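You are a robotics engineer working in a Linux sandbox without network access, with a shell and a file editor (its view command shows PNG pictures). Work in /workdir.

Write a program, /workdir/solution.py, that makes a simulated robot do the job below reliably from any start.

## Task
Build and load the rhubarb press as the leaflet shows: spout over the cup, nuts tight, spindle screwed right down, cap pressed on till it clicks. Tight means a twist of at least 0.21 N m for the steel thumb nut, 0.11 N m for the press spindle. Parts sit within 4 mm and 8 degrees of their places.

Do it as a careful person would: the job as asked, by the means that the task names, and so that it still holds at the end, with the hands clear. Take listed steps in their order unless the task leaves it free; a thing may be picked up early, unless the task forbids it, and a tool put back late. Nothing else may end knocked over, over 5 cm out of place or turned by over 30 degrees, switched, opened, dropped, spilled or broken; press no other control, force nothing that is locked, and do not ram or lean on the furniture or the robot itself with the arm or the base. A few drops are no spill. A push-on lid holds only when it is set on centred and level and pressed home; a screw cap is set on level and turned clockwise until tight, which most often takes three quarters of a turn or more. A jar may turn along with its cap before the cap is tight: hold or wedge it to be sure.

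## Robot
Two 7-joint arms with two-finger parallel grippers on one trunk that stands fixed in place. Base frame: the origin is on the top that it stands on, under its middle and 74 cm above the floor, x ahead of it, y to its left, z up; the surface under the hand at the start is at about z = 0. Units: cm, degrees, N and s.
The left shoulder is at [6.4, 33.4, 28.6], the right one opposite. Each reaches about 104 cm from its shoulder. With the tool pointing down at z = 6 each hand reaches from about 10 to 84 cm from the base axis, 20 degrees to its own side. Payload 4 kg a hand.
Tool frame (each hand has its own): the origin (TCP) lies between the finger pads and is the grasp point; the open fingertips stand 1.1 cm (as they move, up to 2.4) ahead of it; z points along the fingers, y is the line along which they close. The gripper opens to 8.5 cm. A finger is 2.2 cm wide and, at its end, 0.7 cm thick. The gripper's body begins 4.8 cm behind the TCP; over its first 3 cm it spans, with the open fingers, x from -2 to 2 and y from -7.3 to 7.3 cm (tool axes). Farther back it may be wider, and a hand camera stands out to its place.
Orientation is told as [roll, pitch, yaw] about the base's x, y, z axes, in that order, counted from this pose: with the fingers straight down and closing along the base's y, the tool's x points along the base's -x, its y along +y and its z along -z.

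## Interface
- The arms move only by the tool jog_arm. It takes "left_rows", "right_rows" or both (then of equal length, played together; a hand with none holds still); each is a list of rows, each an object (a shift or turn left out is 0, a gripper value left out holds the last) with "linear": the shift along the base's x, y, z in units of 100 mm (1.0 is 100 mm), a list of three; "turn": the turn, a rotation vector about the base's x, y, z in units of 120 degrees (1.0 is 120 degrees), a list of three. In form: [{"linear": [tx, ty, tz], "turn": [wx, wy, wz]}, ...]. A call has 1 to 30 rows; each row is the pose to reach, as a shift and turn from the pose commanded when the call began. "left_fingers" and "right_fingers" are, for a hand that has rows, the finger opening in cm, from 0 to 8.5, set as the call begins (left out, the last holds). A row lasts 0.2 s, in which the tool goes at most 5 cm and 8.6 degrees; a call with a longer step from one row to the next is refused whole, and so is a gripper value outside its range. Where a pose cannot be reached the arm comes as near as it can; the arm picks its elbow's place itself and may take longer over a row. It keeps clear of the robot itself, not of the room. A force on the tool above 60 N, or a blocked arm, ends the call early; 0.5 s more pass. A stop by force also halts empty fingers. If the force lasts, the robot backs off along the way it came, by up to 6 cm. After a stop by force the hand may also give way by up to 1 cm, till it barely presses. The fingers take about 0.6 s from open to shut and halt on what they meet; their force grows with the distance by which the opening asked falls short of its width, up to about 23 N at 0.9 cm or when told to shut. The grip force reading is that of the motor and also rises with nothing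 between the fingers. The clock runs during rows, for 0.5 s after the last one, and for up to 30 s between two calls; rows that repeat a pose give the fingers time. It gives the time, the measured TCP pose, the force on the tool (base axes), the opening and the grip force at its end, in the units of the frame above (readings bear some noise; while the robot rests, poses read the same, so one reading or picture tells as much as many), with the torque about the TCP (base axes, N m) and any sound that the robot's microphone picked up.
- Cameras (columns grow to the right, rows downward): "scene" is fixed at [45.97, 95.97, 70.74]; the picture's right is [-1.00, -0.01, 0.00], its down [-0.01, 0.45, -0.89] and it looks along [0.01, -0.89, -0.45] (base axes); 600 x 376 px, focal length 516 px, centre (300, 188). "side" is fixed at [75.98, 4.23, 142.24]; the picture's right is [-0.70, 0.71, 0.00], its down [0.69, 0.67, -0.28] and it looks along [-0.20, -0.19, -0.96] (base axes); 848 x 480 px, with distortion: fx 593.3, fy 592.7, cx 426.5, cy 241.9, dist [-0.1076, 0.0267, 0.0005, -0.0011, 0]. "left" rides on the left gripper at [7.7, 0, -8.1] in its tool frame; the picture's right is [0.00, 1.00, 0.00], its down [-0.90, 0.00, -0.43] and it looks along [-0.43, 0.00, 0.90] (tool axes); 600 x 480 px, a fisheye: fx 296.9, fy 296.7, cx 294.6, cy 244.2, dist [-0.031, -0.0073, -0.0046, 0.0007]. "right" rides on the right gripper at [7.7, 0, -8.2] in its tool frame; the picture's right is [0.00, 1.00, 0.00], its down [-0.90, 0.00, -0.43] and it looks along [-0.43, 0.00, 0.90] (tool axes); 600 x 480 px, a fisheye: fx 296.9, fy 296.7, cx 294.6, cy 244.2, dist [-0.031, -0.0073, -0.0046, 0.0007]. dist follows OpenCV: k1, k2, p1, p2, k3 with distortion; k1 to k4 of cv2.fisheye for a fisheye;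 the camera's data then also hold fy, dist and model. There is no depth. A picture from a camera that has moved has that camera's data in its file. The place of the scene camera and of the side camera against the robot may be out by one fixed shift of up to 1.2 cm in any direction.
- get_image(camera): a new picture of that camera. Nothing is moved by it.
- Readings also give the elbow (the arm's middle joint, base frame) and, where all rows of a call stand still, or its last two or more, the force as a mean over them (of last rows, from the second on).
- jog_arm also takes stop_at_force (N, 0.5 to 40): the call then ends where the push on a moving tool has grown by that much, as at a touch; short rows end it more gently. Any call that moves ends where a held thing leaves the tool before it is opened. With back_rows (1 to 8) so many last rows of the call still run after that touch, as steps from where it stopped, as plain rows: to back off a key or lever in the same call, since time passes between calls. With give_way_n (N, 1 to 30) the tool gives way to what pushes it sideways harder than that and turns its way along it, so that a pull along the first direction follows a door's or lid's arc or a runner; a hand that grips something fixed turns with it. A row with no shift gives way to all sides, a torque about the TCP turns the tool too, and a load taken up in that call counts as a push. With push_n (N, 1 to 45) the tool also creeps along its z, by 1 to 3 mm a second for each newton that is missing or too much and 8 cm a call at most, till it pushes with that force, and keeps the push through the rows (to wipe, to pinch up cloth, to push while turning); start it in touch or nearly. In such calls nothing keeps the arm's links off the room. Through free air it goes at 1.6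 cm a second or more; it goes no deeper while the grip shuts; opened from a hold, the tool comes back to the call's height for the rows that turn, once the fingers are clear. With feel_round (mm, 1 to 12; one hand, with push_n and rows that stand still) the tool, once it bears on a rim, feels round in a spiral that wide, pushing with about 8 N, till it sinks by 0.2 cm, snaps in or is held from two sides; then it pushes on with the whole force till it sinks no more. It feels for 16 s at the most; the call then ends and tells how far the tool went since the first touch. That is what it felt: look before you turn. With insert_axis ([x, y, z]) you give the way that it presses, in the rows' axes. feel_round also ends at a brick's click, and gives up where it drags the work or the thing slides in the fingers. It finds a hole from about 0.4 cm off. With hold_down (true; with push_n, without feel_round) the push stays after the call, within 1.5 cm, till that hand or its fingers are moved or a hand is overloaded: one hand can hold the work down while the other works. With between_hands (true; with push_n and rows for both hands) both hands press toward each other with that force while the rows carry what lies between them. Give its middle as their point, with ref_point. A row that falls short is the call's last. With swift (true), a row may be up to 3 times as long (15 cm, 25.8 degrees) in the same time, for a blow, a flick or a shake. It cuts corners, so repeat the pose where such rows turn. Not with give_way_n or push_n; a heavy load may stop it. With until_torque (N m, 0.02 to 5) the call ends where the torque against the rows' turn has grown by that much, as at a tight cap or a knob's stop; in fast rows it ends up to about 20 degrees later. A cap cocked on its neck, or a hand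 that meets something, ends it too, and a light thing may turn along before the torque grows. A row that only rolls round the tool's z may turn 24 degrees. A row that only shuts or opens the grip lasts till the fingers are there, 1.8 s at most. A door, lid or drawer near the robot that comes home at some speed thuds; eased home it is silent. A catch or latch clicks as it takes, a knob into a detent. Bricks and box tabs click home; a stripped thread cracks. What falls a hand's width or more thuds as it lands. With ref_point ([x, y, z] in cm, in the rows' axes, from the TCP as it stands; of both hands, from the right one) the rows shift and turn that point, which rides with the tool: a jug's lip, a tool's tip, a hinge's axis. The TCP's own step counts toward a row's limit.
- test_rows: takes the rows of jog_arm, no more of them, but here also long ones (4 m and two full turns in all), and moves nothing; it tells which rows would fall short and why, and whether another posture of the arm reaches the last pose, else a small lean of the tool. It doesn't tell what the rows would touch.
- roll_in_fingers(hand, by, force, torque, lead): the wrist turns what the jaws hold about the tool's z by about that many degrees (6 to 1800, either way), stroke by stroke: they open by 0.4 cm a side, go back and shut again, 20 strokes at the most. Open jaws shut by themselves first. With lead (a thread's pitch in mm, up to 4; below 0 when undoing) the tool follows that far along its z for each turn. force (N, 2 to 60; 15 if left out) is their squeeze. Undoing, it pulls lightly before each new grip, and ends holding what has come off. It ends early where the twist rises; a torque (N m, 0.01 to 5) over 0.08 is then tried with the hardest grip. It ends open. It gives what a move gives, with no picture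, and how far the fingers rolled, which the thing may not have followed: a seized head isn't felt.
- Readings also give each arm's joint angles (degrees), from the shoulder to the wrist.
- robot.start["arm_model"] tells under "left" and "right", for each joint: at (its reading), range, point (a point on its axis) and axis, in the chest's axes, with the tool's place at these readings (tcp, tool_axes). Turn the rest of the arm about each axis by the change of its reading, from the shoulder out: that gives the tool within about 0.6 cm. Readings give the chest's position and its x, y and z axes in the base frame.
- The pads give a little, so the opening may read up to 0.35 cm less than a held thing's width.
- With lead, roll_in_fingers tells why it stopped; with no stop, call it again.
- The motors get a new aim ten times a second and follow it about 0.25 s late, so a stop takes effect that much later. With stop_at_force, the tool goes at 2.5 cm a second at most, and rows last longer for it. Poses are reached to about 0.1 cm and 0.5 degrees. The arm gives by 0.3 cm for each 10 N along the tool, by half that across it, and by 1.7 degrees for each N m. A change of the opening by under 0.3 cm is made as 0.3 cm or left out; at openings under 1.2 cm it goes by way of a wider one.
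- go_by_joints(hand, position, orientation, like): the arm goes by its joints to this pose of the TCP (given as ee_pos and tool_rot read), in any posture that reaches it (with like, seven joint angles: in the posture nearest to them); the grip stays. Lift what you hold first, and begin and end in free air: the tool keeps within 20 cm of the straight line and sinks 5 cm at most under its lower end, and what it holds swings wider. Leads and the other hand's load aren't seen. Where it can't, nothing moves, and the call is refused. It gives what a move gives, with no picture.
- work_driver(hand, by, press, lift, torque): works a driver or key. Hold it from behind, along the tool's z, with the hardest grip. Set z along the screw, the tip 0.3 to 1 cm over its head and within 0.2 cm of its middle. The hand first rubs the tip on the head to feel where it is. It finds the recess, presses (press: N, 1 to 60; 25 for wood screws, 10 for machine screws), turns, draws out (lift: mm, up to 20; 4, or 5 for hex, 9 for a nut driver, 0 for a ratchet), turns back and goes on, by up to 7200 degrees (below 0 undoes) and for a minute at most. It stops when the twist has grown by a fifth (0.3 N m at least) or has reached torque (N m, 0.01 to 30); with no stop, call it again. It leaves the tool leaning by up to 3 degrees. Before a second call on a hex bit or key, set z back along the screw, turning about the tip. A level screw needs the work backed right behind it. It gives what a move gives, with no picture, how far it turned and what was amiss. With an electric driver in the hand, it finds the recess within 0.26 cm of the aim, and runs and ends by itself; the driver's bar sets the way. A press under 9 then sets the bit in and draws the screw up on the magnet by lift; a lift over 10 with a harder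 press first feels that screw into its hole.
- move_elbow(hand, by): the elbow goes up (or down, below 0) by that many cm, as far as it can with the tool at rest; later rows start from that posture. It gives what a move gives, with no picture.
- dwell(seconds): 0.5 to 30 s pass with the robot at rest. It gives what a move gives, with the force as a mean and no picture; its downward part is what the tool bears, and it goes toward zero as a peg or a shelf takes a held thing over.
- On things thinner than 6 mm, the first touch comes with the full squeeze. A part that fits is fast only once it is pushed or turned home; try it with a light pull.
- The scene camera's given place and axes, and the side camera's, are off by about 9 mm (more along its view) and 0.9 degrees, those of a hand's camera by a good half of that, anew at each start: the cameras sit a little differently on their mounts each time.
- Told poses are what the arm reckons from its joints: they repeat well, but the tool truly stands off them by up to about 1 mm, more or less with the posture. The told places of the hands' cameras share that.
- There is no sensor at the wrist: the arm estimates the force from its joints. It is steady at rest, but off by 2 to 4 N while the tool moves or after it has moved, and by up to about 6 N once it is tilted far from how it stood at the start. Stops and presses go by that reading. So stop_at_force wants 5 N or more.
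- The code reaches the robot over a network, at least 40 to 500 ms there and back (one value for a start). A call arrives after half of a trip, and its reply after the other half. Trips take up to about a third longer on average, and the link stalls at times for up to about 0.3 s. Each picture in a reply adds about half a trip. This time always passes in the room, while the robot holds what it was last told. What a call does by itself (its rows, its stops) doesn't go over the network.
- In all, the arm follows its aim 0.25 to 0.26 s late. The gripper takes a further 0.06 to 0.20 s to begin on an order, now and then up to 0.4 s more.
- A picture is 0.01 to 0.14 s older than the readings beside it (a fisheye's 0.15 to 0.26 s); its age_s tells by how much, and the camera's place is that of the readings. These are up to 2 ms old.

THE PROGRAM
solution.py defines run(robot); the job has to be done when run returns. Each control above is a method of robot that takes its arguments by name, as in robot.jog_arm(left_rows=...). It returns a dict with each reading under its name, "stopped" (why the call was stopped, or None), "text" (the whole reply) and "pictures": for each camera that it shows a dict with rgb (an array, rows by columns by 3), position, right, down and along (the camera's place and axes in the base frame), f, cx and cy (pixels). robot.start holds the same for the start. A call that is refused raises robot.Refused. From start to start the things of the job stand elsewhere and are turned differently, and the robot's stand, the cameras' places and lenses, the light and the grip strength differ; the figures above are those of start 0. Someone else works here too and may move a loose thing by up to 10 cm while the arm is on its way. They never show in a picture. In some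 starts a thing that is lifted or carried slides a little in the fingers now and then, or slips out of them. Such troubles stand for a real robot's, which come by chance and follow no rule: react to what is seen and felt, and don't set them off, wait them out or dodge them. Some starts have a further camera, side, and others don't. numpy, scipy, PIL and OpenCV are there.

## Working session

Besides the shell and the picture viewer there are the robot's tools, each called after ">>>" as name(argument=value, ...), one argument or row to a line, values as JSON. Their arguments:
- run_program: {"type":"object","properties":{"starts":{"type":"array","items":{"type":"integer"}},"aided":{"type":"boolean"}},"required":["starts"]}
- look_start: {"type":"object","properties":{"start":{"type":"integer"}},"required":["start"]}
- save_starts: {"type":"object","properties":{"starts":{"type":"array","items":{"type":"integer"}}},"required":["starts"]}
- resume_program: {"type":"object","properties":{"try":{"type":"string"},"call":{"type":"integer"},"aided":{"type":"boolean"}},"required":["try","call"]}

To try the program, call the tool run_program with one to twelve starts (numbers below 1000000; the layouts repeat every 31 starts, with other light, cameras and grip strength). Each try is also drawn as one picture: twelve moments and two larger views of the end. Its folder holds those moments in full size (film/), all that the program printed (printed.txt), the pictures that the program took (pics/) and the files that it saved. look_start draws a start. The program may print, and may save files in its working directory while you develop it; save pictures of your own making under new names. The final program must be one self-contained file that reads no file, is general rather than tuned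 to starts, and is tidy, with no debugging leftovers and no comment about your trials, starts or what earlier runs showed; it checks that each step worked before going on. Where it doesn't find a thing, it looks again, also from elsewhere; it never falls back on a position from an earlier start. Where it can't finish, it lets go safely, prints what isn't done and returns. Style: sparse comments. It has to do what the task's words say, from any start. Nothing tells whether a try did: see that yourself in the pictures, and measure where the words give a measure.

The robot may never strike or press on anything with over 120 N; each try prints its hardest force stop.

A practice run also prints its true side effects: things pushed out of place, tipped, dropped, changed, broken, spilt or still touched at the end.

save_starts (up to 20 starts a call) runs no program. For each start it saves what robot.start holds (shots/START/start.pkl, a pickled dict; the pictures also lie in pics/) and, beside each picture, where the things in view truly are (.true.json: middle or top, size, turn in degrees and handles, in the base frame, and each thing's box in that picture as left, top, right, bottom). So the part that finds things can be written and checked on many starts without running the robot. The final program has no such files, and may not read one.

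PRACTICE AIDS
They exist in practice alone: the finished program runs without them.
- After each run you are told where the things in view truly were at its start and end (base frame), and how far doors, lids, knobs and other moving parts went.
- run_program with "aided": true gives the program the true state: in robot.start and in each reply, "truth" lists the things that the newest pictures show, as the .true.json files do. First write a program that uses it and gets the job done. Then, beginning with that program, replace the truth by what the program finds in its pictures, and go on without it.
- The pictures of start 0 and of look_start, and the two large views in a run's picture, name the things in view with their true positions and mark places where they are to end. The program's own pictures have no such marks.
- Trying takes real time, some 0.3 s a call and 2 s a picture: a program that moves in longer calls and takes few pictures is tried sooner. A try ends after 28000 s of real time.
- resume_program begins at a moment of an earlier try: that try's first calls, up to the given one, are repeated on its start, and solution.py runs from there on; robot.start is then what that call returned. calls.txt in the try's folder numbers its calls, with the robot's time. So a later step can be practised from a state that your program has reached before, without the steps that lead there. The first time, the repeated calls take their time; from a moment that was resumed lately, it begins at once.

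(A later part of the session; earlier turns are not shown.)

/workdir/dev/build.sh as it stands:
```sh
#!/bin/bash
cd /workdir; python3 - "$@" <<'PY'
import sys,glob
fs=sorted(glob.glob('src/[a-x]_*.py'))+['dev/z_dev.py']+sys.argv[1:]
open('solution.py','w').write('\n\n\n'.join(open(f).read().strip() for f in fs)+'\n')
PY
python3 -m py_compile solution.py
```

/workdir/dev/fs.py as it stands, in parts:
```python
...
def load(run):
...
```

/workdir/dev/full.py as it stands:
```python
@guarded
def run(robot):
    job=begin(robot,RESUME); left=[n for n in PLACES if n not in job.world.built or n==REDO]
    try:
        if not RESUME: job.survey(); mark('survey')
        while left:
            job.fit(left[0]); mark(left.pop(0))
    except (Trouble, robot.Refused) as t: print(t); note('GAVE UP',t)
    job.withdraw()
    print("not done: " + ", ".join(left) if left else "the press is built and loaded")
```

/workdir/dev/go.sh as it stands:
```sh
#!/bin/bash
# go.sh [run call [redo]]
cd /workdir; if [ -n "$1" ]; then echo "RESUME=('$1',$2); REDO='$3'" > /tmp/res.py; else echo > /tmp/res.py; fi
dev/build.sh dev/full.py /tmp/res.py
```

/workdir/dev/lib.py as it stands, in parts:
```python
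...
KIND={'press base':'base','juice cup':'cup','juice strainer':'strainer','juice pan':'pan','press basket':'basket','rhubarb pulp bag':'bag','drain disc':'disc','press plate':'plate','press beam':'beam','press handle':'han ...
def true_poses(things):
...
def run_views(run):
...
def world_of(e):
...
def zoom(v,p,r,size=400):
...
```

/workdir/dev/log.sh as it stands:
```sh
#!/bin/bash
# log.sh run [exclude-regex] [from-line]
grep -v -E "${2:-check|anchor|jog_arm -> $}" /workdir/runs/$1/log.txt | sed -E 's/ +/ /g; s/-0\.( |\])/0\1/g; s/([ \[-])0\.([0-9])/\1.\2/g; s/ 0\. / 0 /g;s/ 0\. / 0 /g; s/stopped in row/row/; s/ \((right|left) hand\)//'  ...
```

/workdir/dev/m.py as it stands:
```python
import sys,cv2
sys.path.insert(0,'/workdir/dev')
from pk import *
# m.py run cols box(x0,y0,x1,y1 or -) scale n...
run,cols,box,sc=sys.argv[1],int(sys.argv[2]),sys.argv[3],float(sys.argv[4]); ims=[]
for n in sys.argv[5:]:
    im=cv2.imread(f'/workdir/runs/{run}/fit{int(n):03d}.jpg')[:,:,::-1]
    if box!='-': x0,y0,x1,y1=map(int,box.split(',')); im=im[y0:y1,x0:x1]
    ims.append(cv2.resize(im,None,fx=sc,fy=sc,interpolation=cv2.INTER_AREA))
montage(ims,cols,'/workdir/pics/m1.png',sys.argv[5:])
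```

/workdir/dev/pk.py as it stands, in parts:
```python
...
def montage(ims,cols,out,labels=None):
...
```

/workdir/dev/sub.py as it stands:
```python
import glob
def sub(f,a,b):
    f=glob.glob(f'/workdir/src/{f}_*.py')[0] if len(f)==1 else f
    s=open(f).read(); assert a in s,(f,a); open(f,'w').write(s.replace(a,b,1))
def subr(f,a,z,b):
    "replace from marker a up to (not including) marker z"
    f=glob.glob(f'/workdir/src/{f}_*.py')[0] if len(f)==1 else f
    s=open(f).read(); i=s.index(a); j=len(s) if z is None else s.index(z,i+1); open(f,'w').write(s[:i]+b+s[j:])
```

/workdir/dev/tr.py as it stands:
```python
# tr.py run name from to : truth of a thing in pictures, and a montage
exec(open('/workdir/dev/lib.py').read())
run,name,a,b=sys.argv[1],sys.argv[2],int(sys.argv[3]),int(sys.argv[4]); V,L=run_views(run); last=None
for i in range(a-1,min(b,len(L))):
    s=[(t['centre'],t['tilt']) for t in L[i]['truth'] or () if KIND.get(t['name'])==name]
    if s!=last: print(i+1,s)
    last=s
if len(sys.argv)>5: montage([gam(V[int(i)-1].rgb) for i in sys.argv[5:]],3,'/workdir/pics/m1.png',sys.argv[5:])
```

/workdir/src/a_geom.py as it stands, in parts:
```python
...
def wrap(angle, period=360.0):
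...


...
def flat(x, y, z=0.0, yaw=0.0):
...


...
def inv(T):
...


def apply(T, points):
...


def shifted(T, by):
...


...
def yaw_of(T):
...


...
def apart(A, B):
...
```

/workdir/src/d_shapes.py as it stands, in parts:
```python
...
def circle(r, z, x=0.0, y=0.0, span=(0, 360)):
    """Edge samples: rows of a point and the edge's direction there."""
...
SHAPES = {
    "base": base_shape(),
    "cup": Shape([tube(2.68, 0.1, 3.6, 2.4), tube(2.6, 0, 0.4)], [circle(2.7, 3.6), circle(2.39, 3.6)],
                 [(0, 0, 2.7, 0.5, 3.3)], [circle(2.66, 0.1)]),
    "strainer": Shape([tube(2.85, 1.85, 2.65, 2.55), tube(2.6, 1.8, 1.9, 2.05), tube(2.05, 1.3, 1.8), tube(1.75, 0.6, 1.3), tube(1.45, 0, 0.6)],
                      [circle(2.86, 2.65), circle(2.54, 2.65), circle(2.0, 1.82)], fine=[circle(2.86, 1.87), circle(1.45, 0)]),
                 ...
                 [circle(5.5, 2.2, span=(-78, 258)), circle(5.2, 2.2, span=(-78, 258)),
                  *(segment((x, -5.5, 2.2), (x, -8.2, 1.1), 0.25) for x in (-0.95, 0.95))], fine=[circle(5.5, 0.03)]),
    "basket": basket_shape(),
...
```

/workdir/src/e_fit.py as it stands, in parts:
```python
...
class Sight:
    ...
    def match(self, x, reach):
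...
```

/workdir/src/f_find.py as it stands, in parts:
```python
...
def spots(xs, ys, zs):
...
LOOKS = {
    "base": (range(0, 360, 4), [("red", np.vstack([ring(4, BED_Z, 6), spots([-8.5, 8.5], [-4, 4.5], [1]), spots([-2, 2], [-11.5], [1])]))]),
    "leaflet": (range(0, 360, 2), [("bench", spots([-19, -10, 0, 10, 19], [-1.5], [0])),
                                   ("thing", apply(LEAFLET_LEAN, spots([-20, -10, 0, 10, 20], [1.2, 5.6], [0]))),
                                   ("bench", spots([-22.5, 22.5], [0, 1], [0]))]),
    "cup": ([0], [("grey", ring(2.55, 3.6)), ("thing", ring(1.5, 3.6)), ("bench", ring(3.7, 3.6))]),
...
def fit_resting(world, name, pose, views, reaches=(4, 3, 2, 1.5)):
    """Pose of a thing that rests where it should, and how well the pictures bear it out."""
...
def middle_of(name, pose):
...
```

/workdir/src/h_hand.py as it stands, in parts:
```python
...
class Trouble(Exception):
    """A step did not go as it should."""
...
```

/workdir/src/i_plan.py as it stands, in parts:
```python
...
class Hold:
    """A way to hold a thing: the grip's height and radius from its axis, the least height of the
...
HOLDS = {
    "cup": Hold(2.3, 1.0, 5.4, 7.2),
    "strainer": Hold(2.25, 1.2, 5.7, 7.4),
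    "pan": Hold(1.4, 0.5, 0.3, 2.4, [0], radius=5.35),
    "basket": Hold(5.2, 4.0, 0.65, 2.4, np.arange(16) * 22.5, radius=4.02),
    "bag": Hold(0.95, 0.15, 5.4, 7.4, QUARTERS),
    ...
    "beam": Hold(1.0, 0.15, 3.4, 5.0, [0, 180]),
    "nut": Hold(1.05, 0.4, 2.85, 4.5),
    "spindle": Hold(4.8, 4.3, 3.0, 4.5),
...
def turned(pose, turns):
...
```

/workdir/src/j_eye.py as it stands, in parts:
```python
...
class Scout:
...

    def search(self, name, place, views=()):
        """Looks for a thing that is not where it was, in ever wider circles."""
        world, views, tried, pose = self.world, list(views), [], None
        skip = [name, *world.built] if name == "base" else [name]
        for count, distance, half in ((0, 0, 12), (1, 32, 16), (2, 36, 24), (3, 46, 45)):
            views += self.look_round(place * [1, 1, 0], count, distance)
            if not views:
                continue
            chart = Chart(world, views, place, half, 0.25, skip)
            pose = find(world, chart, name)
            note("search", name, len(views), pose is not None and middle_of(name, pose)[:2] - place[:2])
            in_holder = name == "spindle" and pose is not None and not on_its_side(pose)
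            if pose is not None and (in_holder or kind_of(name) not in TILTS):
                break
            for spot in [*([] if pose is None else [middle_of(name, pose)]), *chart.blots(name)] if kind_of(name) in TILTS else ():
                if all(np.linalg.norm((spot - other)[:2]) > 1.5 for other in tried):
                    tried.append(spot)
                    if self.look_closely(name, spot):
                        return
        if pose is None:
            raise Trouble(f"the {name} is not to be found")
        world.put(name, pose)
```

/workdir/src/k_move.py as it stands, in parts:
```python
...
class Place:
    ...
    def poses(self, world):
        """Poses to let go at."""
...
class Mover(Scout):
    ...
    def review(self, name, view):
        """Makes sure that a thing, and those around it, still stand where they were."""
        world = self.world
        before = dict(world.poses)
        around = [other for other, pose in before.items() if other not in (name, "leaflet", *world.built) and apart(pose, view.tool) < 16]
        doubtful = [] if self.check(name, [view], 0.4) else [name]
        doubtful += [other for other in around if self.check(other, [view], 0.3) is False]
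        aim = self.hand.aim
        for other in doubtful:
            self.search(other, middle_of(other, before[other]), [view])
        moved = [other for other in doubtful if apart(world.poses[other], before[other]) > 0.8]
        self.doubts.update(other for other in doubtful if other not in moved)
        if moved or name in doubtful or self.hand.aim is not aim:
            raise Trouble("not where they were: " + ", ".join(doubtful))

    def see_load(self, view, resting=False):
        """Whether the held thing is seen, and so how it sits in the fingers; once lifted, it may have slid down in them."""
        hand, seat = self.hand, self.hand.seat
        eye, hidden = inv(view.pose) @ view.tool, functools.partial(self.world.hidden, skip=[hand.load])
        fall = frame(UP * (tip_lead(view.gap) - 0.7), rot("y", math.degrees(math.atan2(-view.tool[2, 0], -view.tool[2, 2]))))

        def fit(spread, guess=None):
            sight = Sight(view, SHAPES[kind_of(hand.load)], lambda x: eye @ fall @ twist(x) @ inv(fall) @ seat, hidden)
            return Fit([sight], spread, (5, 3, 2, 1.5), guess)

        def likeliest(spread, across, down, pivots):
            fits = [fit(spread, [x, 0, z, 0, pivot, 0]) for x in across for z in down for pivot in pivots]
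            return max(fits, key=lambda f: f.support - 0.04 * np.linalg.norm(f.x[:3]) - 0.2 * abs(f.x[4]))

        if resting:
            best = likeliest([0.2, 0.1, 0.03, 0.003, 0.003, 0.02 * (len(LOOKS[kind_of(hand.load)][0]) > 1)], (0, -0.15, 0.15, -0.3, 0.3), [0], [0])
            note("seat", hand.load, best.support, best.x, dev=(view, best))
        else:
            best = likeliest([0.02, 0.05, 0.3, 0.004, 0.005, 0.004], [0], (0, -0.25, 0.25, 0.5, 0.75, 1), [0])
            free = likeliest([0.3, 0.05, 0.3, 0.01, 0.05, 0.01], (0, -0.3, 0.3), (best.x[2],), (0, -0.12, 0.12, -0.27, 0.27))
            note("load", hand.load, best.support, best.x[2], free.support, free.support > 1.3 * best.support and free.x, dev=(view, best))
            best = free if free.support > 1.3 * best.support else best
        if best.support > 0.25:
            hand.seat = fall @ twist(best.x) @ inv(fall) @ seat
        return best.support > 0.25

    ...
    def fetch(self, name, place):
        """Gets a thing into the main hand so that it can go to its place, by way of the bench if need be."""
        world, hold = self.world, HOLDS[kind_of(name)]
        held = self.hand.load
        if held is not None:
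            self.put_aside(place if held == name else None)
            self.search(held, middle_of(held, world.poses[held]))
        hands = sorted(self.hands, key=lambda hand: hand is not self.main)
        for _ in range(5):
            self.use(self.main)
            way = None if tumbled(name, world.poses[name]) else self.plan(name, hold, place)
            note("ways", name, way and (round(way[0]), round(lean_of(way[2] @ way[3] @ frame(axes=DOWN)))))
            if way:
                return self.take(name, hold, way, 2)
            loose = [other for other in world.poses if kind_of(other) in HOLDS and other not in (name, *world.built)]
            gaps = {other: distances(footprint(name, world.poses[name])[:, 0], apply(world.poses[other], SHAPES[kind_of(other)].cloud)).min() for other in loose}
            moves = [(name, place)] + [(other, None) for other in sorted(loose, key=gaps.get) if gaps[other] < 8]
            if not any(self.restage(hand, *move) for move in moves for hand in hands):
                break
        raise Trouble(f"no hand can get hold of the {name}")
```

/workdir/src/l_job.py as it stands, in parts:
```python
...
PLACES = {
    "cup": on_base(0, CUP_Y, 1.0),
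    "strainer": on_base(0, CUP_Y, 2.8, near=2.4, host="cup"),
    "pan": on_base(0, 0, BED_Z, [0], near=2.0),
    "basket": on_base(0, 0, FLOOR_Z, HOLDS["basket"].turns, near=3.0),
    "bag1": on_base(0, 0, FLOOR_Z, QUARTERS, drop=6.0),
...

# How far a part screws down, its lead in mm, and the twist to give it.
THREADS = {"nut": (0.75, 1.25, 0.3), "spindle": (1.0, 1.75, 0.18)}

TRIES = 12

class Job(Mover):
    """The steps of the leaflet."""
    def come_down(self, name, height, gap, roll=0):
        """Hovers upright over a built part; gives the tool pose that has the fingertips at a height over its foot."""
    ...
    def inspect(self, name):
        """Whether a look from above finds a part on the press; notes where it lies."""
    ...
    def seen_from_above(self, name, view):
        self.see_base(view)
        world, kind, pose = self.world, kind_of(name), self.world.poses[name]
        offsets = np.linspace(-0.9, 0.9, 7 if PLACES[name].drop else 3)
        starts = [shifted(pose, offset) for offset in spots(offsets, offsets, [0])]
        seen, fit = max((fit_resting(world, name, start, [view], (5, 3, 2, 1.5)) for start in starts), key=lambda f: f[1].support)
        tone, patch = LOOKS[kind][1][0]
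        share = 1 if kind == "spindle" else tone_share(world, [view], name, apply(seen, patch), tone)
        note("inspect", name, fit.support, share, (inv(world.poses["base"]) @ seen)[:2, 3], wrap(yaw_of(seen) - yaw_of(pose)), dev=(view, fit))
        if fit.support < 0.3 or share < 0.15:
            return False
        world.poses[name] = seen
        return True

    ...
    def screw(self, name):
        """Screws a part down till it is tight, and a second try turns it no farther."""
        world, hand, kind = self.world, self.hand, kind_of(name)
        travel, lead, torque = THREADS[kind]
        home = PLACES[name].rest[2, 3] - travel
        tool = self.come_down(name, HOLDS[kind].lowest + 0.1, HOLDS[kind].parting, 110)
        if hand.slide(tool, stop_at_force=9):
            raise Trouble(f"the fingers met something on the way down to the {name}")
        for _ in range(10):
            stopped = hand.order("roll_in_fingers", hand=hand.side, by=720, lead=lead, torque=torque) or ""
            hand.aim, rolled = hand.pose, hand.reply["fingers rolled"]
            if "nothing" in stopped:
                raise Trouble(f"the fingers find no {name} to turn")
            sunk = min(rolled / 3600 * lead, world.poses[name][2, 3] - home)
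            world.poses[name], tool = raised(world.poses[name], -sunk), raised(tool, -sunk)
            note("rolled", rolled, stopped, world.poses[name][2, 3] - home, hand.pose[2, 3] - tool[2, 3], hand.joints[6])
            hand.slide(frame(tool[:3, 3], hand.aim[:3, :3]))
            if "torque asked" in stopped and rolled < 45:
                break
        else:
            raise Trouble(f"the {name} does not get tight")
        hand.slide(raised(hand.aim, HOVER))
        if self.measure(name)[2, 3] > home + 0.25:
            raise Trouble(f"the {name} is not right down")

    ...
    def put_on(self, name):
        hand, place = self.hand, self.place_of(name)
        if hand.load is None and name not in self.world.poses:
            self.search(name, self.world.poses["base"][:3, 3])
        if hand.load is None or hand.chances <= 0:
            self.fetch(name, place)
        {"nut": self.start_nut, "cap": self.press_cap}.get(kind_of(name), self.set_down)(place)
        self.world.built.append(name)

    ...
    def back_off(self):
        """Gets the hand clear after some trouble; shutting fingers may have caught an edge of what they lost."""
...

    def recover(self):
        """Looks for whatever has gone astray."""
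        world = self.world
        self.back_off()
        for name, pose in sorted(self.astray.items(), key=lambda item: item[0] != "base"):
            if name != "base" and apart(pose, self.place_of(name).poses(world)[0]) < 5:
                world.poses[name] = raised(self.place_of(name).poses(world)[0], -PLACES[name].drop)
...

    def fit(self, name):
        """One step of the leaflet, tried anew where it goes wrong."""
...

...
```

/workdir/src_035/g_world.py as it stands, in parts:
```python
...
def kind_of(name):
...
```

```bash
cd /workdir; dev/log.sh 048_start90 'jog_arm -> $' | cut -c1-150 | awk '/MARK pan/{p=1} /MARK basket/{p=0} p'; dev/log.sh 048_start66 'jog_arm -> $' | cut -c1-150 | awk '/MARK strainer/{p=1} /MARK pan/{p=0} p'; python3 dev/tr.py 048_start90 basket 18 45
```

```text
[95|p26] MARK pan 199 s
[95|p26] ways basket (21, 20)
[98|p27] check basket .73 [0 .17]
[98|p27] check disc .82 [.05 .2 ]
[101|p27] gripped basket .88 [-.6 1.1 1.7]
[102|p28]#19 seat basket .44 [-.06 .02 -.01 .04 .01 -1.02]
[105|p29]#20 load basket .45 -.06 .57 False
[105|p29]#21 anchor .71 .53 [-.01 .1 -.01 0 0 1.04]
[109|p30]#22 load basket .52 -.04 .56 False
[112|p30] jog_arm -> row 7: force
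[112|p30] lowered .30 [-.2 1.3 1. ]
[116|p31]#23 anchor .80 .78 [-.12 -.1 -.01 0 0 -1.04]
[116|p31]#24 inspect basket .41 .33 [-.49 .53] -1.01
[116|p31] TROUBLE basket the basket does not sit right
[117|p31] ways basket (1, 0)
[120|p32] check basket .32 [ .11 -.05]
[120|p32] check base .72 [.08 .1 ]
[120|p32] check handle .47 [ .29 -.32]
[120|p32] search basket 1 False
[123|p33] search basket 2 False
[127|p35] search basket 4 False
[133|p38] search basket 7 False
[133|p38] TROUBLE basket the basket is not to be found
[133|p38] ways basket (6, 0)
[136|p39] check basket .30 [ .11 -.02]
[136|p39] check base .72 [ .04 -.11]
[136|p39] search basket 1 False
[138|p40] search basket 2 False
[142|p42] search basket 4 False
[148|p45] search basket 7 False
[148|p45] TROUBLE basket the basket is not to be found
[148|p45] ways basket (4, 0)
[151|p46] check basket .42 [ 0 -.02]
[151|p46] check base .60 [-.05 0 ]
[151|p46] check handle .53 [ .01 -.03]
[151|p46] check nut1 .75 [-.03 -.1 ]
[154|p46] gripped basket .80 [-.5 .3 1.5]
[155|p47]#25 seat basket .52 [-.09 .03 -.01 .01 0 .65]
[158|p48]#26 load basket .48 .03 .51 False
[158|p48]#27 anchor .82 .55 [ .04 .02 0 0 0 .34]
[162|p49]#28 load basket .49 .01 .54 False
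[165|p49] jog_arm -> row 9: force
[165|p49] lowered .01 [-.3 .2 2. ]
[169|p50]#29 anchor .79 .78 [ .02 .03 -.02 0 0 -.15]
[169|p50]#30 inspect basket .69 .97 [-.02 .05] -.31
[70|p21] MARK strainer 162 s
[70|p21] ways pan (19, 0)
[73|p22] check pan .76 [.02 .05]
[73|p22] check disc .82 [.04 .04]
[73|p22] check plate .77 [.03 .12]
[76|p22] gripped pan .36 [-.3 0 2.2]
[77|p23]#13 seat pan .79 [-.02 -.02 -.02 -.17 -.03 -.14]
[81|p24]#14 load pan .78 .03 .86 False
[81|p24]#15 anchor .79 .47 [-.06 .02 0 0 0 .2 ]
[85|p25]#16 load pan .69 .07 .77 False
[88|p25] jog_arm -> row 10: force
[88|p25] lowered .00 [-.5 .5 1.7]
[92|p26]#17 anchor .83 .64 [ .03 .02 .01 0 0 -.17]
[92|p26]#18 inspect pan .89 .96 [0 .08] 2.23
18 [([85.5, -41.8, 2.9], 0)]
28 [([85.5, -41.7, 3.0], 1)]
29 [([41.8, -30.9, 23.4], 1)]
30 [([41.6, -30.8, 11.8], 1)]
31 [([41.7, -30.6, 8.9], 0)]
```

```bash
cd /workdir; cat > /tmp/a.py <<'E'
exec(open('/workdir/dev/lib.py').read())
for d in sorted(glob.glob('/workdir/runs/04[6-8]*')+glob.glob('/workdir/runs/03[45]*')):
    L=pickle.load(open(d+'/views.pkl','rb')); last=None; by=None; out=[]
    for i,e in enumerate(L):
        for t in e['truth'] or ():
            if t['name']=='press base': by=t['yaw']
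        for t in e['truth'] or ():
            if t['name']=='juice pan' and 6<t['centre'][2]<7:
                s=round(wrap(t['yaw']-by))
                if s!=last: out.append(f"p{i+1}:{s}({e['built'][-1]})")
                last=s
    print(d[-11:],*out)
E
python3 /tmp/a.py; python3 dev/m.py 048_start90 3 200,0,1000,760 0.7 19 20 22 24 28 30
```

```text
034_start38 p26:0(pan)
034_start53 p26:-1(pan)
034_start54 p32:2(pan) p83:1(spindle)
034_start56 p28:0(pan)
034_start57 p25:-1(pan)
034_start58 p26:6(pan)
035_start35 p26:0(pan)
035_start57 p27:1(pan)
035_start58
035_start59 p26:-1(pan)
035_start60 p28:1(pan)
035_start61 p26:-1(pan)
046_start57 p39:1(pan)
047_start38 p25:0(pan)
048_start62 p27:-1(pan)
048_start66 p26:5(pan)
048_start70 p25:1(pan)
048_start74 p27:0(pan)
048_start89 p26:1(pan)
048_start90 p26:0(pan)
```

View /workdir/pics/m1.png

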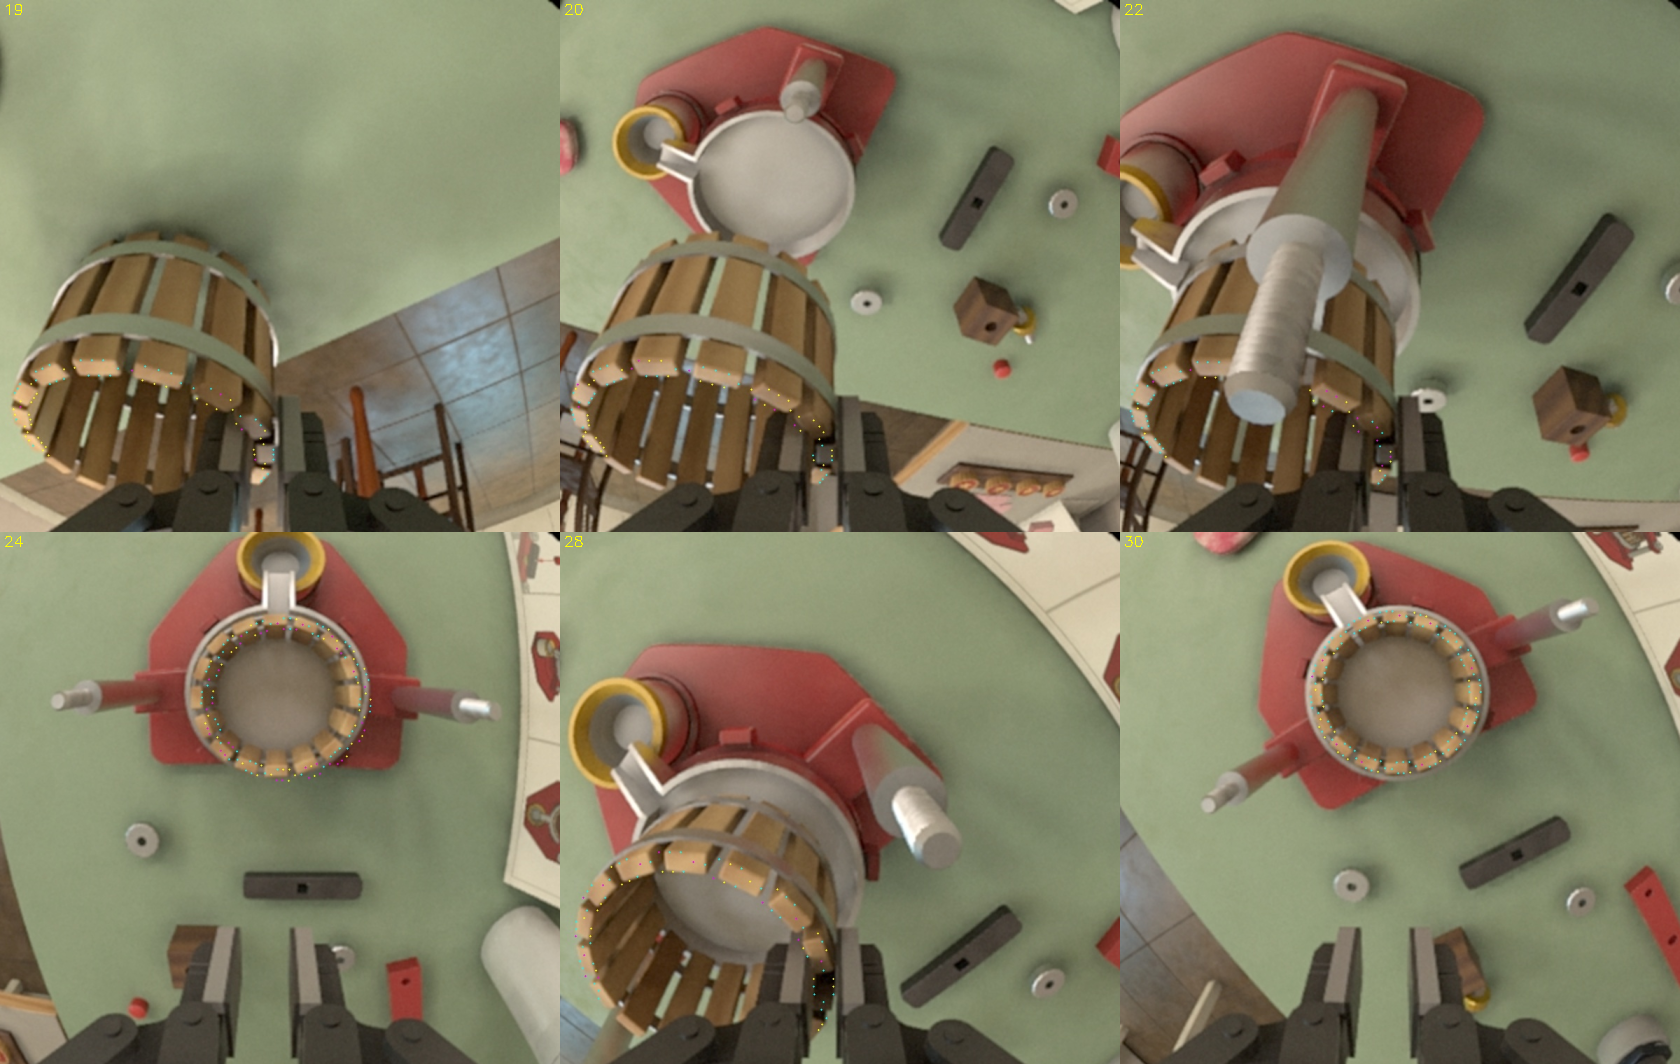

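```bash
cd /workdir; cat > /tmp/a.py <<'E'
exec(open('/workdir/dev/lib.py').read())
ims=[]
for run,idx in (('048_start66',(22,23,25,26)),('048_start62',(23,24,26,27))):
  V,L=run_views(run)
  for i in idx:
    v,e=V[i-1],L[i-1]; t=[t for t in e['truth'] if t['name']=='juice pan'][0]; T=true_poses([t])['pan']
    M=e['tool']@e['seat'] if e['load']=='pan' else e['poses']['pan']
    print(run,i,wrap(yaw_of(M)-yaw_of(T)),(inv(T)@M)[:3,3])
    im,P=zoom(v,apply(T,[0,-6.5,1.6]),2.6,400); im=im.copy()
    for q in P(apply(T,SHAPES['pan'].edges[:,:3])): cv2.circle(im,(int(q[0]),int(q[1])),2,(0,255,255),-1)
    ims.append(im)
montage(ims,4,'/workdir/pics/m1.png')
E
python3 /tmp/a.py
```

```text
048_start66 22 -0.3227036906528724 [ 0.13 -0.03  0.  ]
048_start66 23 0.08640665811270765 [ 0.05 -0.07  0.  ]
048_start66 25 -4.927522812246906 [-0.11  0.03  0.05]
048_start66 26 -4.98470855593601 [ 0.04  0.01 -0.  ]
048_start62 23 -0.26355485757270003 [-0.02 -0.04  0.  ]
048_start62 24 0.07416747161229864 [ 0.03 -0.11  0.  ]
048_start62 26 0.8839005012701762 [0.12 0.   0.12]
048_start62 27 0.7027590181737651 [ 0.09 -0.01 -0.  ]
```

View /workdir/pics/m1.png

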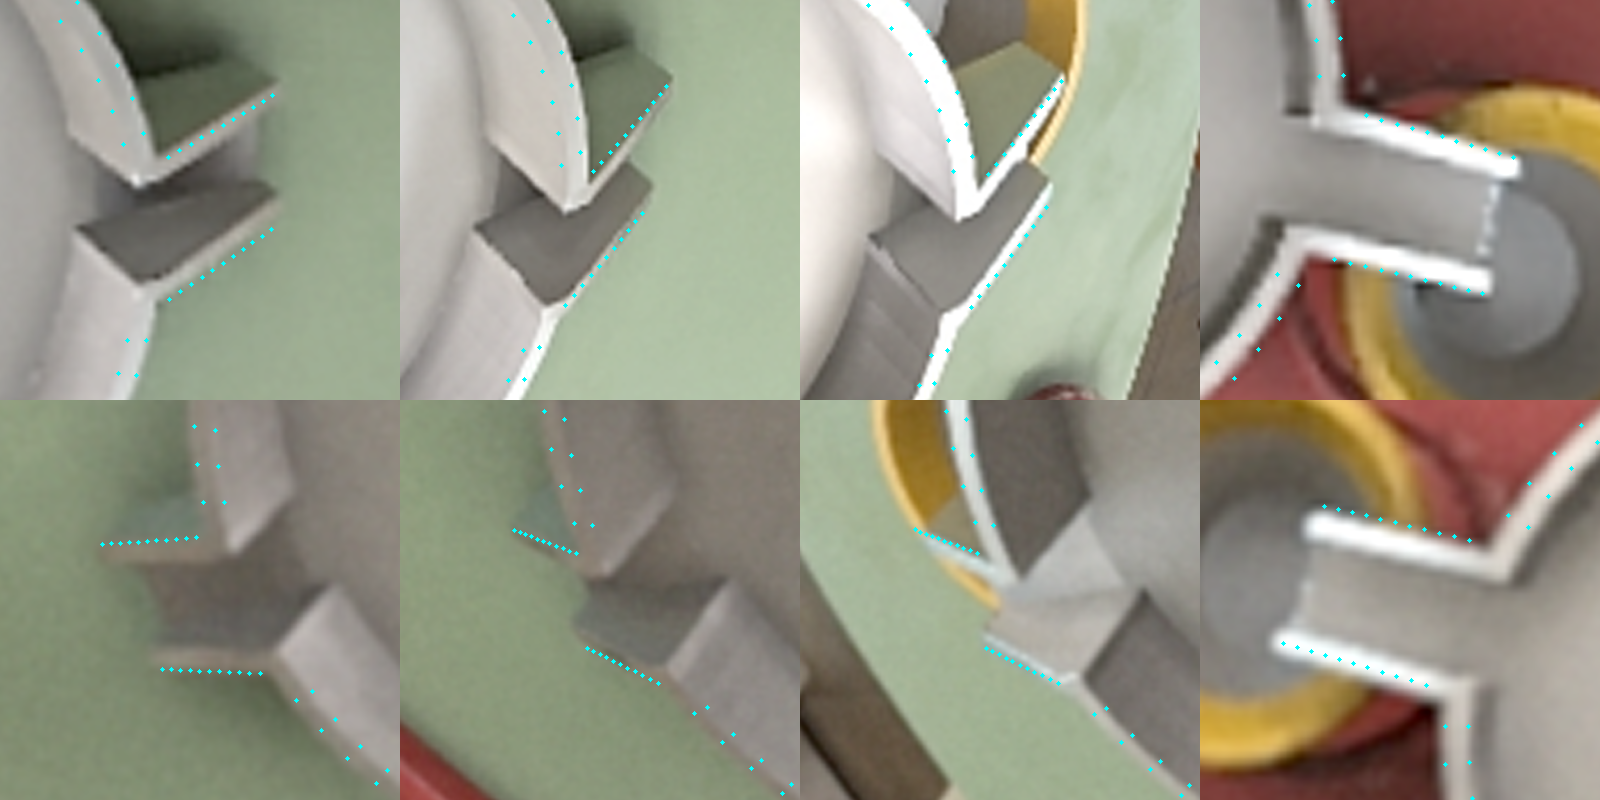

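```bash
cd /workdir; cat > /tmp/e.py <<'E'
import sys; sys.path.insert(0,'/workdir/dev')
from sub import *
sub('d','''for x in (-0.95, 0.95))], fine''','''for x in (-0.95, -0.66, 0.66, 0.95))], fine''')
subr('l','''        offsets = np.linspace(-0.9''','''        tone, patch =''','''
        def likeliest(starts):
            return max((fit_resting(world, name, start, [view], (5, 3, 2, 1.5)) for start in starts), key=lambda f: f[1].support)

        offsets = np.linspace(-0.9, 0.9, 7)
        seen, fit = likeliest(shifted(pose, offset) for offset in spots(offsets, offsets, [0]))
        if len(LOOKS[kind][0]) > 1:
            seen, fit = likeliest(turned(seen, range(-12, 13, 3)))
''')
E
python3 /tmp/e.py; cat > dev/insp.py <<'E'
# re-runs seen_from_above on recorded inspection pictures and compares with the truth
exec(open('/workdir/dev/lib.py').read())
import re,types
OUT=[]
def note(*a,**k): OUT.append(a)
E={}
for n in sys.argv[1:]:
  for d in sorted(glob.glob(f'/workdir/runs/{n}*')):
    run=d.split('/')[-1]; V,L=run_views(run); t0=time.time()
    for l in open(d+'/log.txt'):
        m=re.match(r'\[\d+\|p(\d+)\]#\d+ inspect (\w+)',l)
        if not m: continue
        i,name=int(m[1])-1,m[2]; k=kind_of(name)
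        if k in('spindle','nut','cap','handle'): continue
        job=Job.__new__(Job); job.world=world_of(L[i]); job.astray={}
        ok=job.seen_from_above(name,V[i]); B=job.world.poses['base']; S=job.world.poses[name]
        tb=[t for t in L[i]['truth'] if t['name']=='press base']
        ts=[t for t in L[i]['truth'] if KIND.get(t['name'])==k]
        if not ts or not tb: continue
        T=min((list(true_poses([t]).values())[0] for t in ts),key=lambda T:np.linalg.norm(T[:3,3]-S[:3,3])); TB=true_poses(tb)['base']
        a,b=inv(B)@S,inv(TB)@T; e=np.linalg.norm((a-b)[:2,3])*10; y=wrap(yaw_of(a)-yaw_of(b),{'pan':360,'beam':180,'bag':90,'basket':22.5}.get(k,1e-9))
        E.setdefault(k,[]).append((e,abs(y),OUT[-1][2]))
        if e>2.3 or abs(y)>2.5 or not ok: print(run,i+1,name,ok,f'err {e:.1f}mm {y:.1f}deg support {OUT[-1][2]:.2f} share {OUT[-1][3]:.2f}',b[:3,3])
for k,v in E.items(): v=np.array(v); print(k,len(v),'median',np.median(v,0),'max',v.max(0)[:2],'least support',v[:,2].min().round(2))
E
time python3 dev/insp.py 034 035 046 047 048 039
```

```text
034_start58 38 bag1 True err 0.8mm -3.3deg support 0.60 share 0.47 [-0.11 -0.04  6.  ]
035_start60 38 bag1 True err 0.8mm 3.1deg support 0.63 share 0.44 [-0.17  0.2   6.  ]
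048_start66 36 bag1 True err 0.5mm -3.6deg support 0.72 share 0.28 [ 0.07 -0.04  6.  ]
cup 21 median [0.52 0.   0.84] max [1.3 0. ] least support 0.78
strainer 21 median [0.57 0.   0.92] max [1.04 0.  ] least support 0.9
pan 20 median [0.46 0.28 0.92] max [0.94 0.81] least support 0.84
basket 21 median [0.53 0.39 0.78] max [1.24 1.17] least support 0.73
bag 41 median [0.57 0.62 0.68] max [1.59 3.63] least support 0.49
disc 21 median [0.56 0.   0.68] max [1.33 0.  ] least support 0.59
plate 20 median [0.79 0.   0.54] max [1.65 0.  ] least support 0.46
beam 19 median [0.89 0.2  0.72] max [1.45 0.66] least support 0.65
real	1m51.554s
user	1m46.370s
sys	0m4.787s
```

```bash
cd /workdir; cat > /tmp/e.py <<'E'
import sys; sys.path.insert(0,'/workdir/dev')
from sub import *
sub('j','''    def search(self, name, place, views=()):
        """Looks for a thing that is not where it was, in ever wider circles."""
        world, views, tried, pose = self.world, list(views), [], None
''','''    def search(self, name, last, views=()):
        """Looks for a thing in ever wider circles round its last known pose."""
        world, views, tried, pose = self.world, list(views), [], None
        place = middle_of(name, last)
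''')
subr('k','''        aim = self.hand.aim
        for other in doubtful''','''    def see_load''','''        aim, moved = self.hand.aim, False
        self.doubts.update(doubtful)
        for other in doubtful:
            self.search(other, before[other], [view])
            if apart(world.poses[other], before[other]) > 0.8:
                self.doubts[other], moved = 0, True
        if moved or name in doubtful or self.hand.aim is not aim:
            raise Trouble("not where they were: " + ", ".join(doubtful))

''')
sub('k','''self.search(held, middle_of(held, world.poses[held]))''','''self.search(held, world.poses[held])''')
sub('l','''self.search(name, self.world.poses["base"][:3, 3])''','''self.search(name, self.world.poses["base"])''')
subr('l','''    def recover(self):''','''    def fit(self, name):''','''    def search(self, name, last, views=()):
        """A part that was last near its place is looked for there first; tells whether it lies there."""
        world = self.world
        place = world.poses["base"] @ PLACES[name].rest if name in PLACES else None
        if place is not None and apart(last, place) < 5 and last[2, 3] > place[2, 3] - 1.5:
            world.poses[name] = flat(*place[:3, 3], yaw_of(last))
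            if self.inspect(name):
                return True
            del world.poses[name]
        super().search(name, last, views)
        return False

    def recover(self):
        """Looks for whatever has gone astray."""
        self.back_off()
        for name, pose in sorted(self.astray.items(), key=lambda item: item[0] != "base"):
            if self.search(name, pose):
                self.world.built.append(name)
            del self.astray[name]

''')
sub('i','''"nut": Hold(1.05, 0.4,''','''"nut": Hold(1.05, 0.15,''')
sub('l','''# How far a part screws down, its lead in mm, and the twist to give it.
THREADS = {"nut": (0.75, 1.25, 0.3), "spindle": (1.0, 1.75, 0.18)}

TRIES = 12''','''# How far a part screws down, its lead in mm, the twist to give it, and the fingertips' height over its foot.
THREADS = {"nut": (0.75, 1.25, 0.3, 0.5), "spindle": (1.0, 1.75, 0.18, 4.4)}

TRIES = 18''')
sub('l','travel, lead, torque = THREADS[kind]','travel, lead, torque, tips = THREADS[kind]')
sub('l','self.come_down(name, HOLDS[kind].lowest + 0.1,','self.come_down(name, tips,')
E
python3 /tmp/e.py; grep -n "search(" src/*.py; dev/log.sh 048_start74 'anchor|jog_arm -> $|check' | cut -c1-130 | awk '/MARK disc/{p=1} /MARK nut2/{p=0} p' | grep -v -E 'roll_in|rolled| load | seat '
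```

```text
src/f_find.py:101:    def search(self, kind, allowed=None, most=6):
src/f_find.py:236:    for score, pose in chart.search(kind, allowed):
src/j_eye.py:72:            found = Chart(world, views, place, 30, 0.4).search("base") if views else []
src/j_eye.py:148:    def search(self, name, last, views=()):
src/k_move.py:101:            self.search(other, before[other], [view])
src/k_move.py:293:            self.search(held, world.poses[held])
src/l_job.py:193:            self.search(name, self.world.poses["base"])
src/l_job.py:237:    def search(self, name, last, views=()):
src/l_job.py:246:        super().search(name, last, views)
src/l_job.py:253:            if self.search(name, pose):
[160|p42] MARK disc 267 s
[160|p42] ways bag2 (4, 0)
[167|p43] gripped bag2 .00 [1.5 .8 1.5]
[168|p43] TROUBLE bag2 the fingers got no proper hold of the bag2
[169|p43] ways bag2 (2, 0)
[172|p44] search bag2 1 [-1.92 -4.99]
[172|p44] TROUBLE bag2 not where they were: bag2
[173|p44] ways bag2 (11, 0)
[179|p45] gripped bag2 5.40 [-.2 .2 .1]
[194|p49]#42 inspect bag2 .72 .86 [.03 .15] -.50
[194|p49] MARK bag2 301 s
[194|p49] ways plate (2, 0)
[200|p50] gripped plate 2.77 [ .5 .3 -.5]
[212|p53] jog_arm -> row 11: force
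[212|p53] lowered -.04 [1.9 .7 1.2]
[216|p54]#48 inspect plate .51 .96 [-.17 -.1 ] .00
[216|p54] MARK plate 323 s
[216|p54] ways beam (7, 0)
[222|p55] gripped beam 3.38 [1.7 .8 1.5]
[233|p58] jog_arm -> row 11: force
[233|p58] lowered -.06 [ 1.7 0 -3. ]
[237|p59]#54 inspect beam .78 .75 [ .07 -.08] -.20
[237|p59] MARK beam 348 s
[237|p59] ways nut1 (5, 0)
[244|p60] gripped nut1 2.99 [2.3 .7 1. ]
[246|p61] jog_arm -> row 3: the held thing left the tool; the commanded pose is now the measured one
[246|p61] TROUBLE nut1 the nut1 slipped out of the fingers
[250|p62] search nut1 1 [ .63 -.41]
[256|p65]#56 rests nut1 .68 {0: 102, 90: -5, 180: 10} 10 [ 47.09 -50.34 0 ]
[256|p65] ways nut1 (1, 0)
[262|p66] gripped nut1 2.81 [ 3. -1. .3]
[272|p69] jog_arm -> row 8: force
[272|p69] lowered -.06 [.8 .2 .6]
[274|p69] jog_arm -> row 6: force
[298|p73]#62 measure nut1 .64 [ 8.3 -.03 17.65] -.00
[298|p73] MARK nut1 575 s
[298|p73] ways nut2 None
[298|p73] stage right nut2 1.05 [ 38.49 -17.58] 24.99 20.00
[305|p74] gripped nut2 2.95 [2.3 .8 2. ]
[311|p76] jog_arm -> row 11: force
[311|p76] lowered -.03 [2.3 .8 .3]
[313|p76] ways nut2 (2, 0)
[319|p77] gripped nut2 2.95 [ 1.2 -.3 .3]
[322|p78] go_by_joints -> stopped: the held thing left the tool; the commanded pose is now the measured one
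[322|p78] TROUBLE nut2 the nut2 slipped out of the fingers
[326|p79] search nut2 1 [-2.43 -4.39]
[332|p82]#66 rests nut2 .56 {0: 12, 90: 7, 180: 83} 12 [ 36.01 -22.2 1.6 ]
[332|p82] ways nut2 None
[332|p82] stage right nut2 1.05 [ 43.69 -23.58] 50.52 40.00
[338|p83] gripped nut2 2.77 [3.1 1. 1.3]
[345|p85] lowered -.25 [ 2.4 -1.2 4.1]
[347|p85] ways nut2 None
[347|p85] stage right nut2 1.05 [ 47.49 -29.58] 37.85 40.00
[355|p86] gripped nut2 2.77 [2.5 3.6 3.8]
[363|p88] jog_arm -> row 8: force
[363|p88] lowered .37 [ 2.1 -.4 -.3]
[365|p88] ways nut2 (3, 0)
[371|p89] gripped nut2 2.95 [.6 .9 1.8]
[374|p90] go_by_joints -> heard: thud | stopped: the held thing left the tool; the commanded pose is now the measured one
[374|p90] TROUBLE nut2 the nut2 slipped out of the fingers
[378|p91] search nut2 1 [.54 1.53]
[384|p94]#72 rests nut2 .67 {0: 97, 90: -5, 180: 11} 11 [ 45.59 -42.94 0 ]
[384|p94] ways nut2 (3, 0)
[390|p95] gripped nut2 2.99 [ 3.1 -.4 1.9]
[400|p98] jog_arm -> row 8: force
[400|p98] lowered .00 [1.6 1.1 1.6]
[402|p98] jog_arm -> row 6: force
[426|p102]#78 measure nut2 .67 [-8.21 .01 17.62] 45.00
```

```bash
cd /workdir; dev/go.sh
```

```text
(no output)
```

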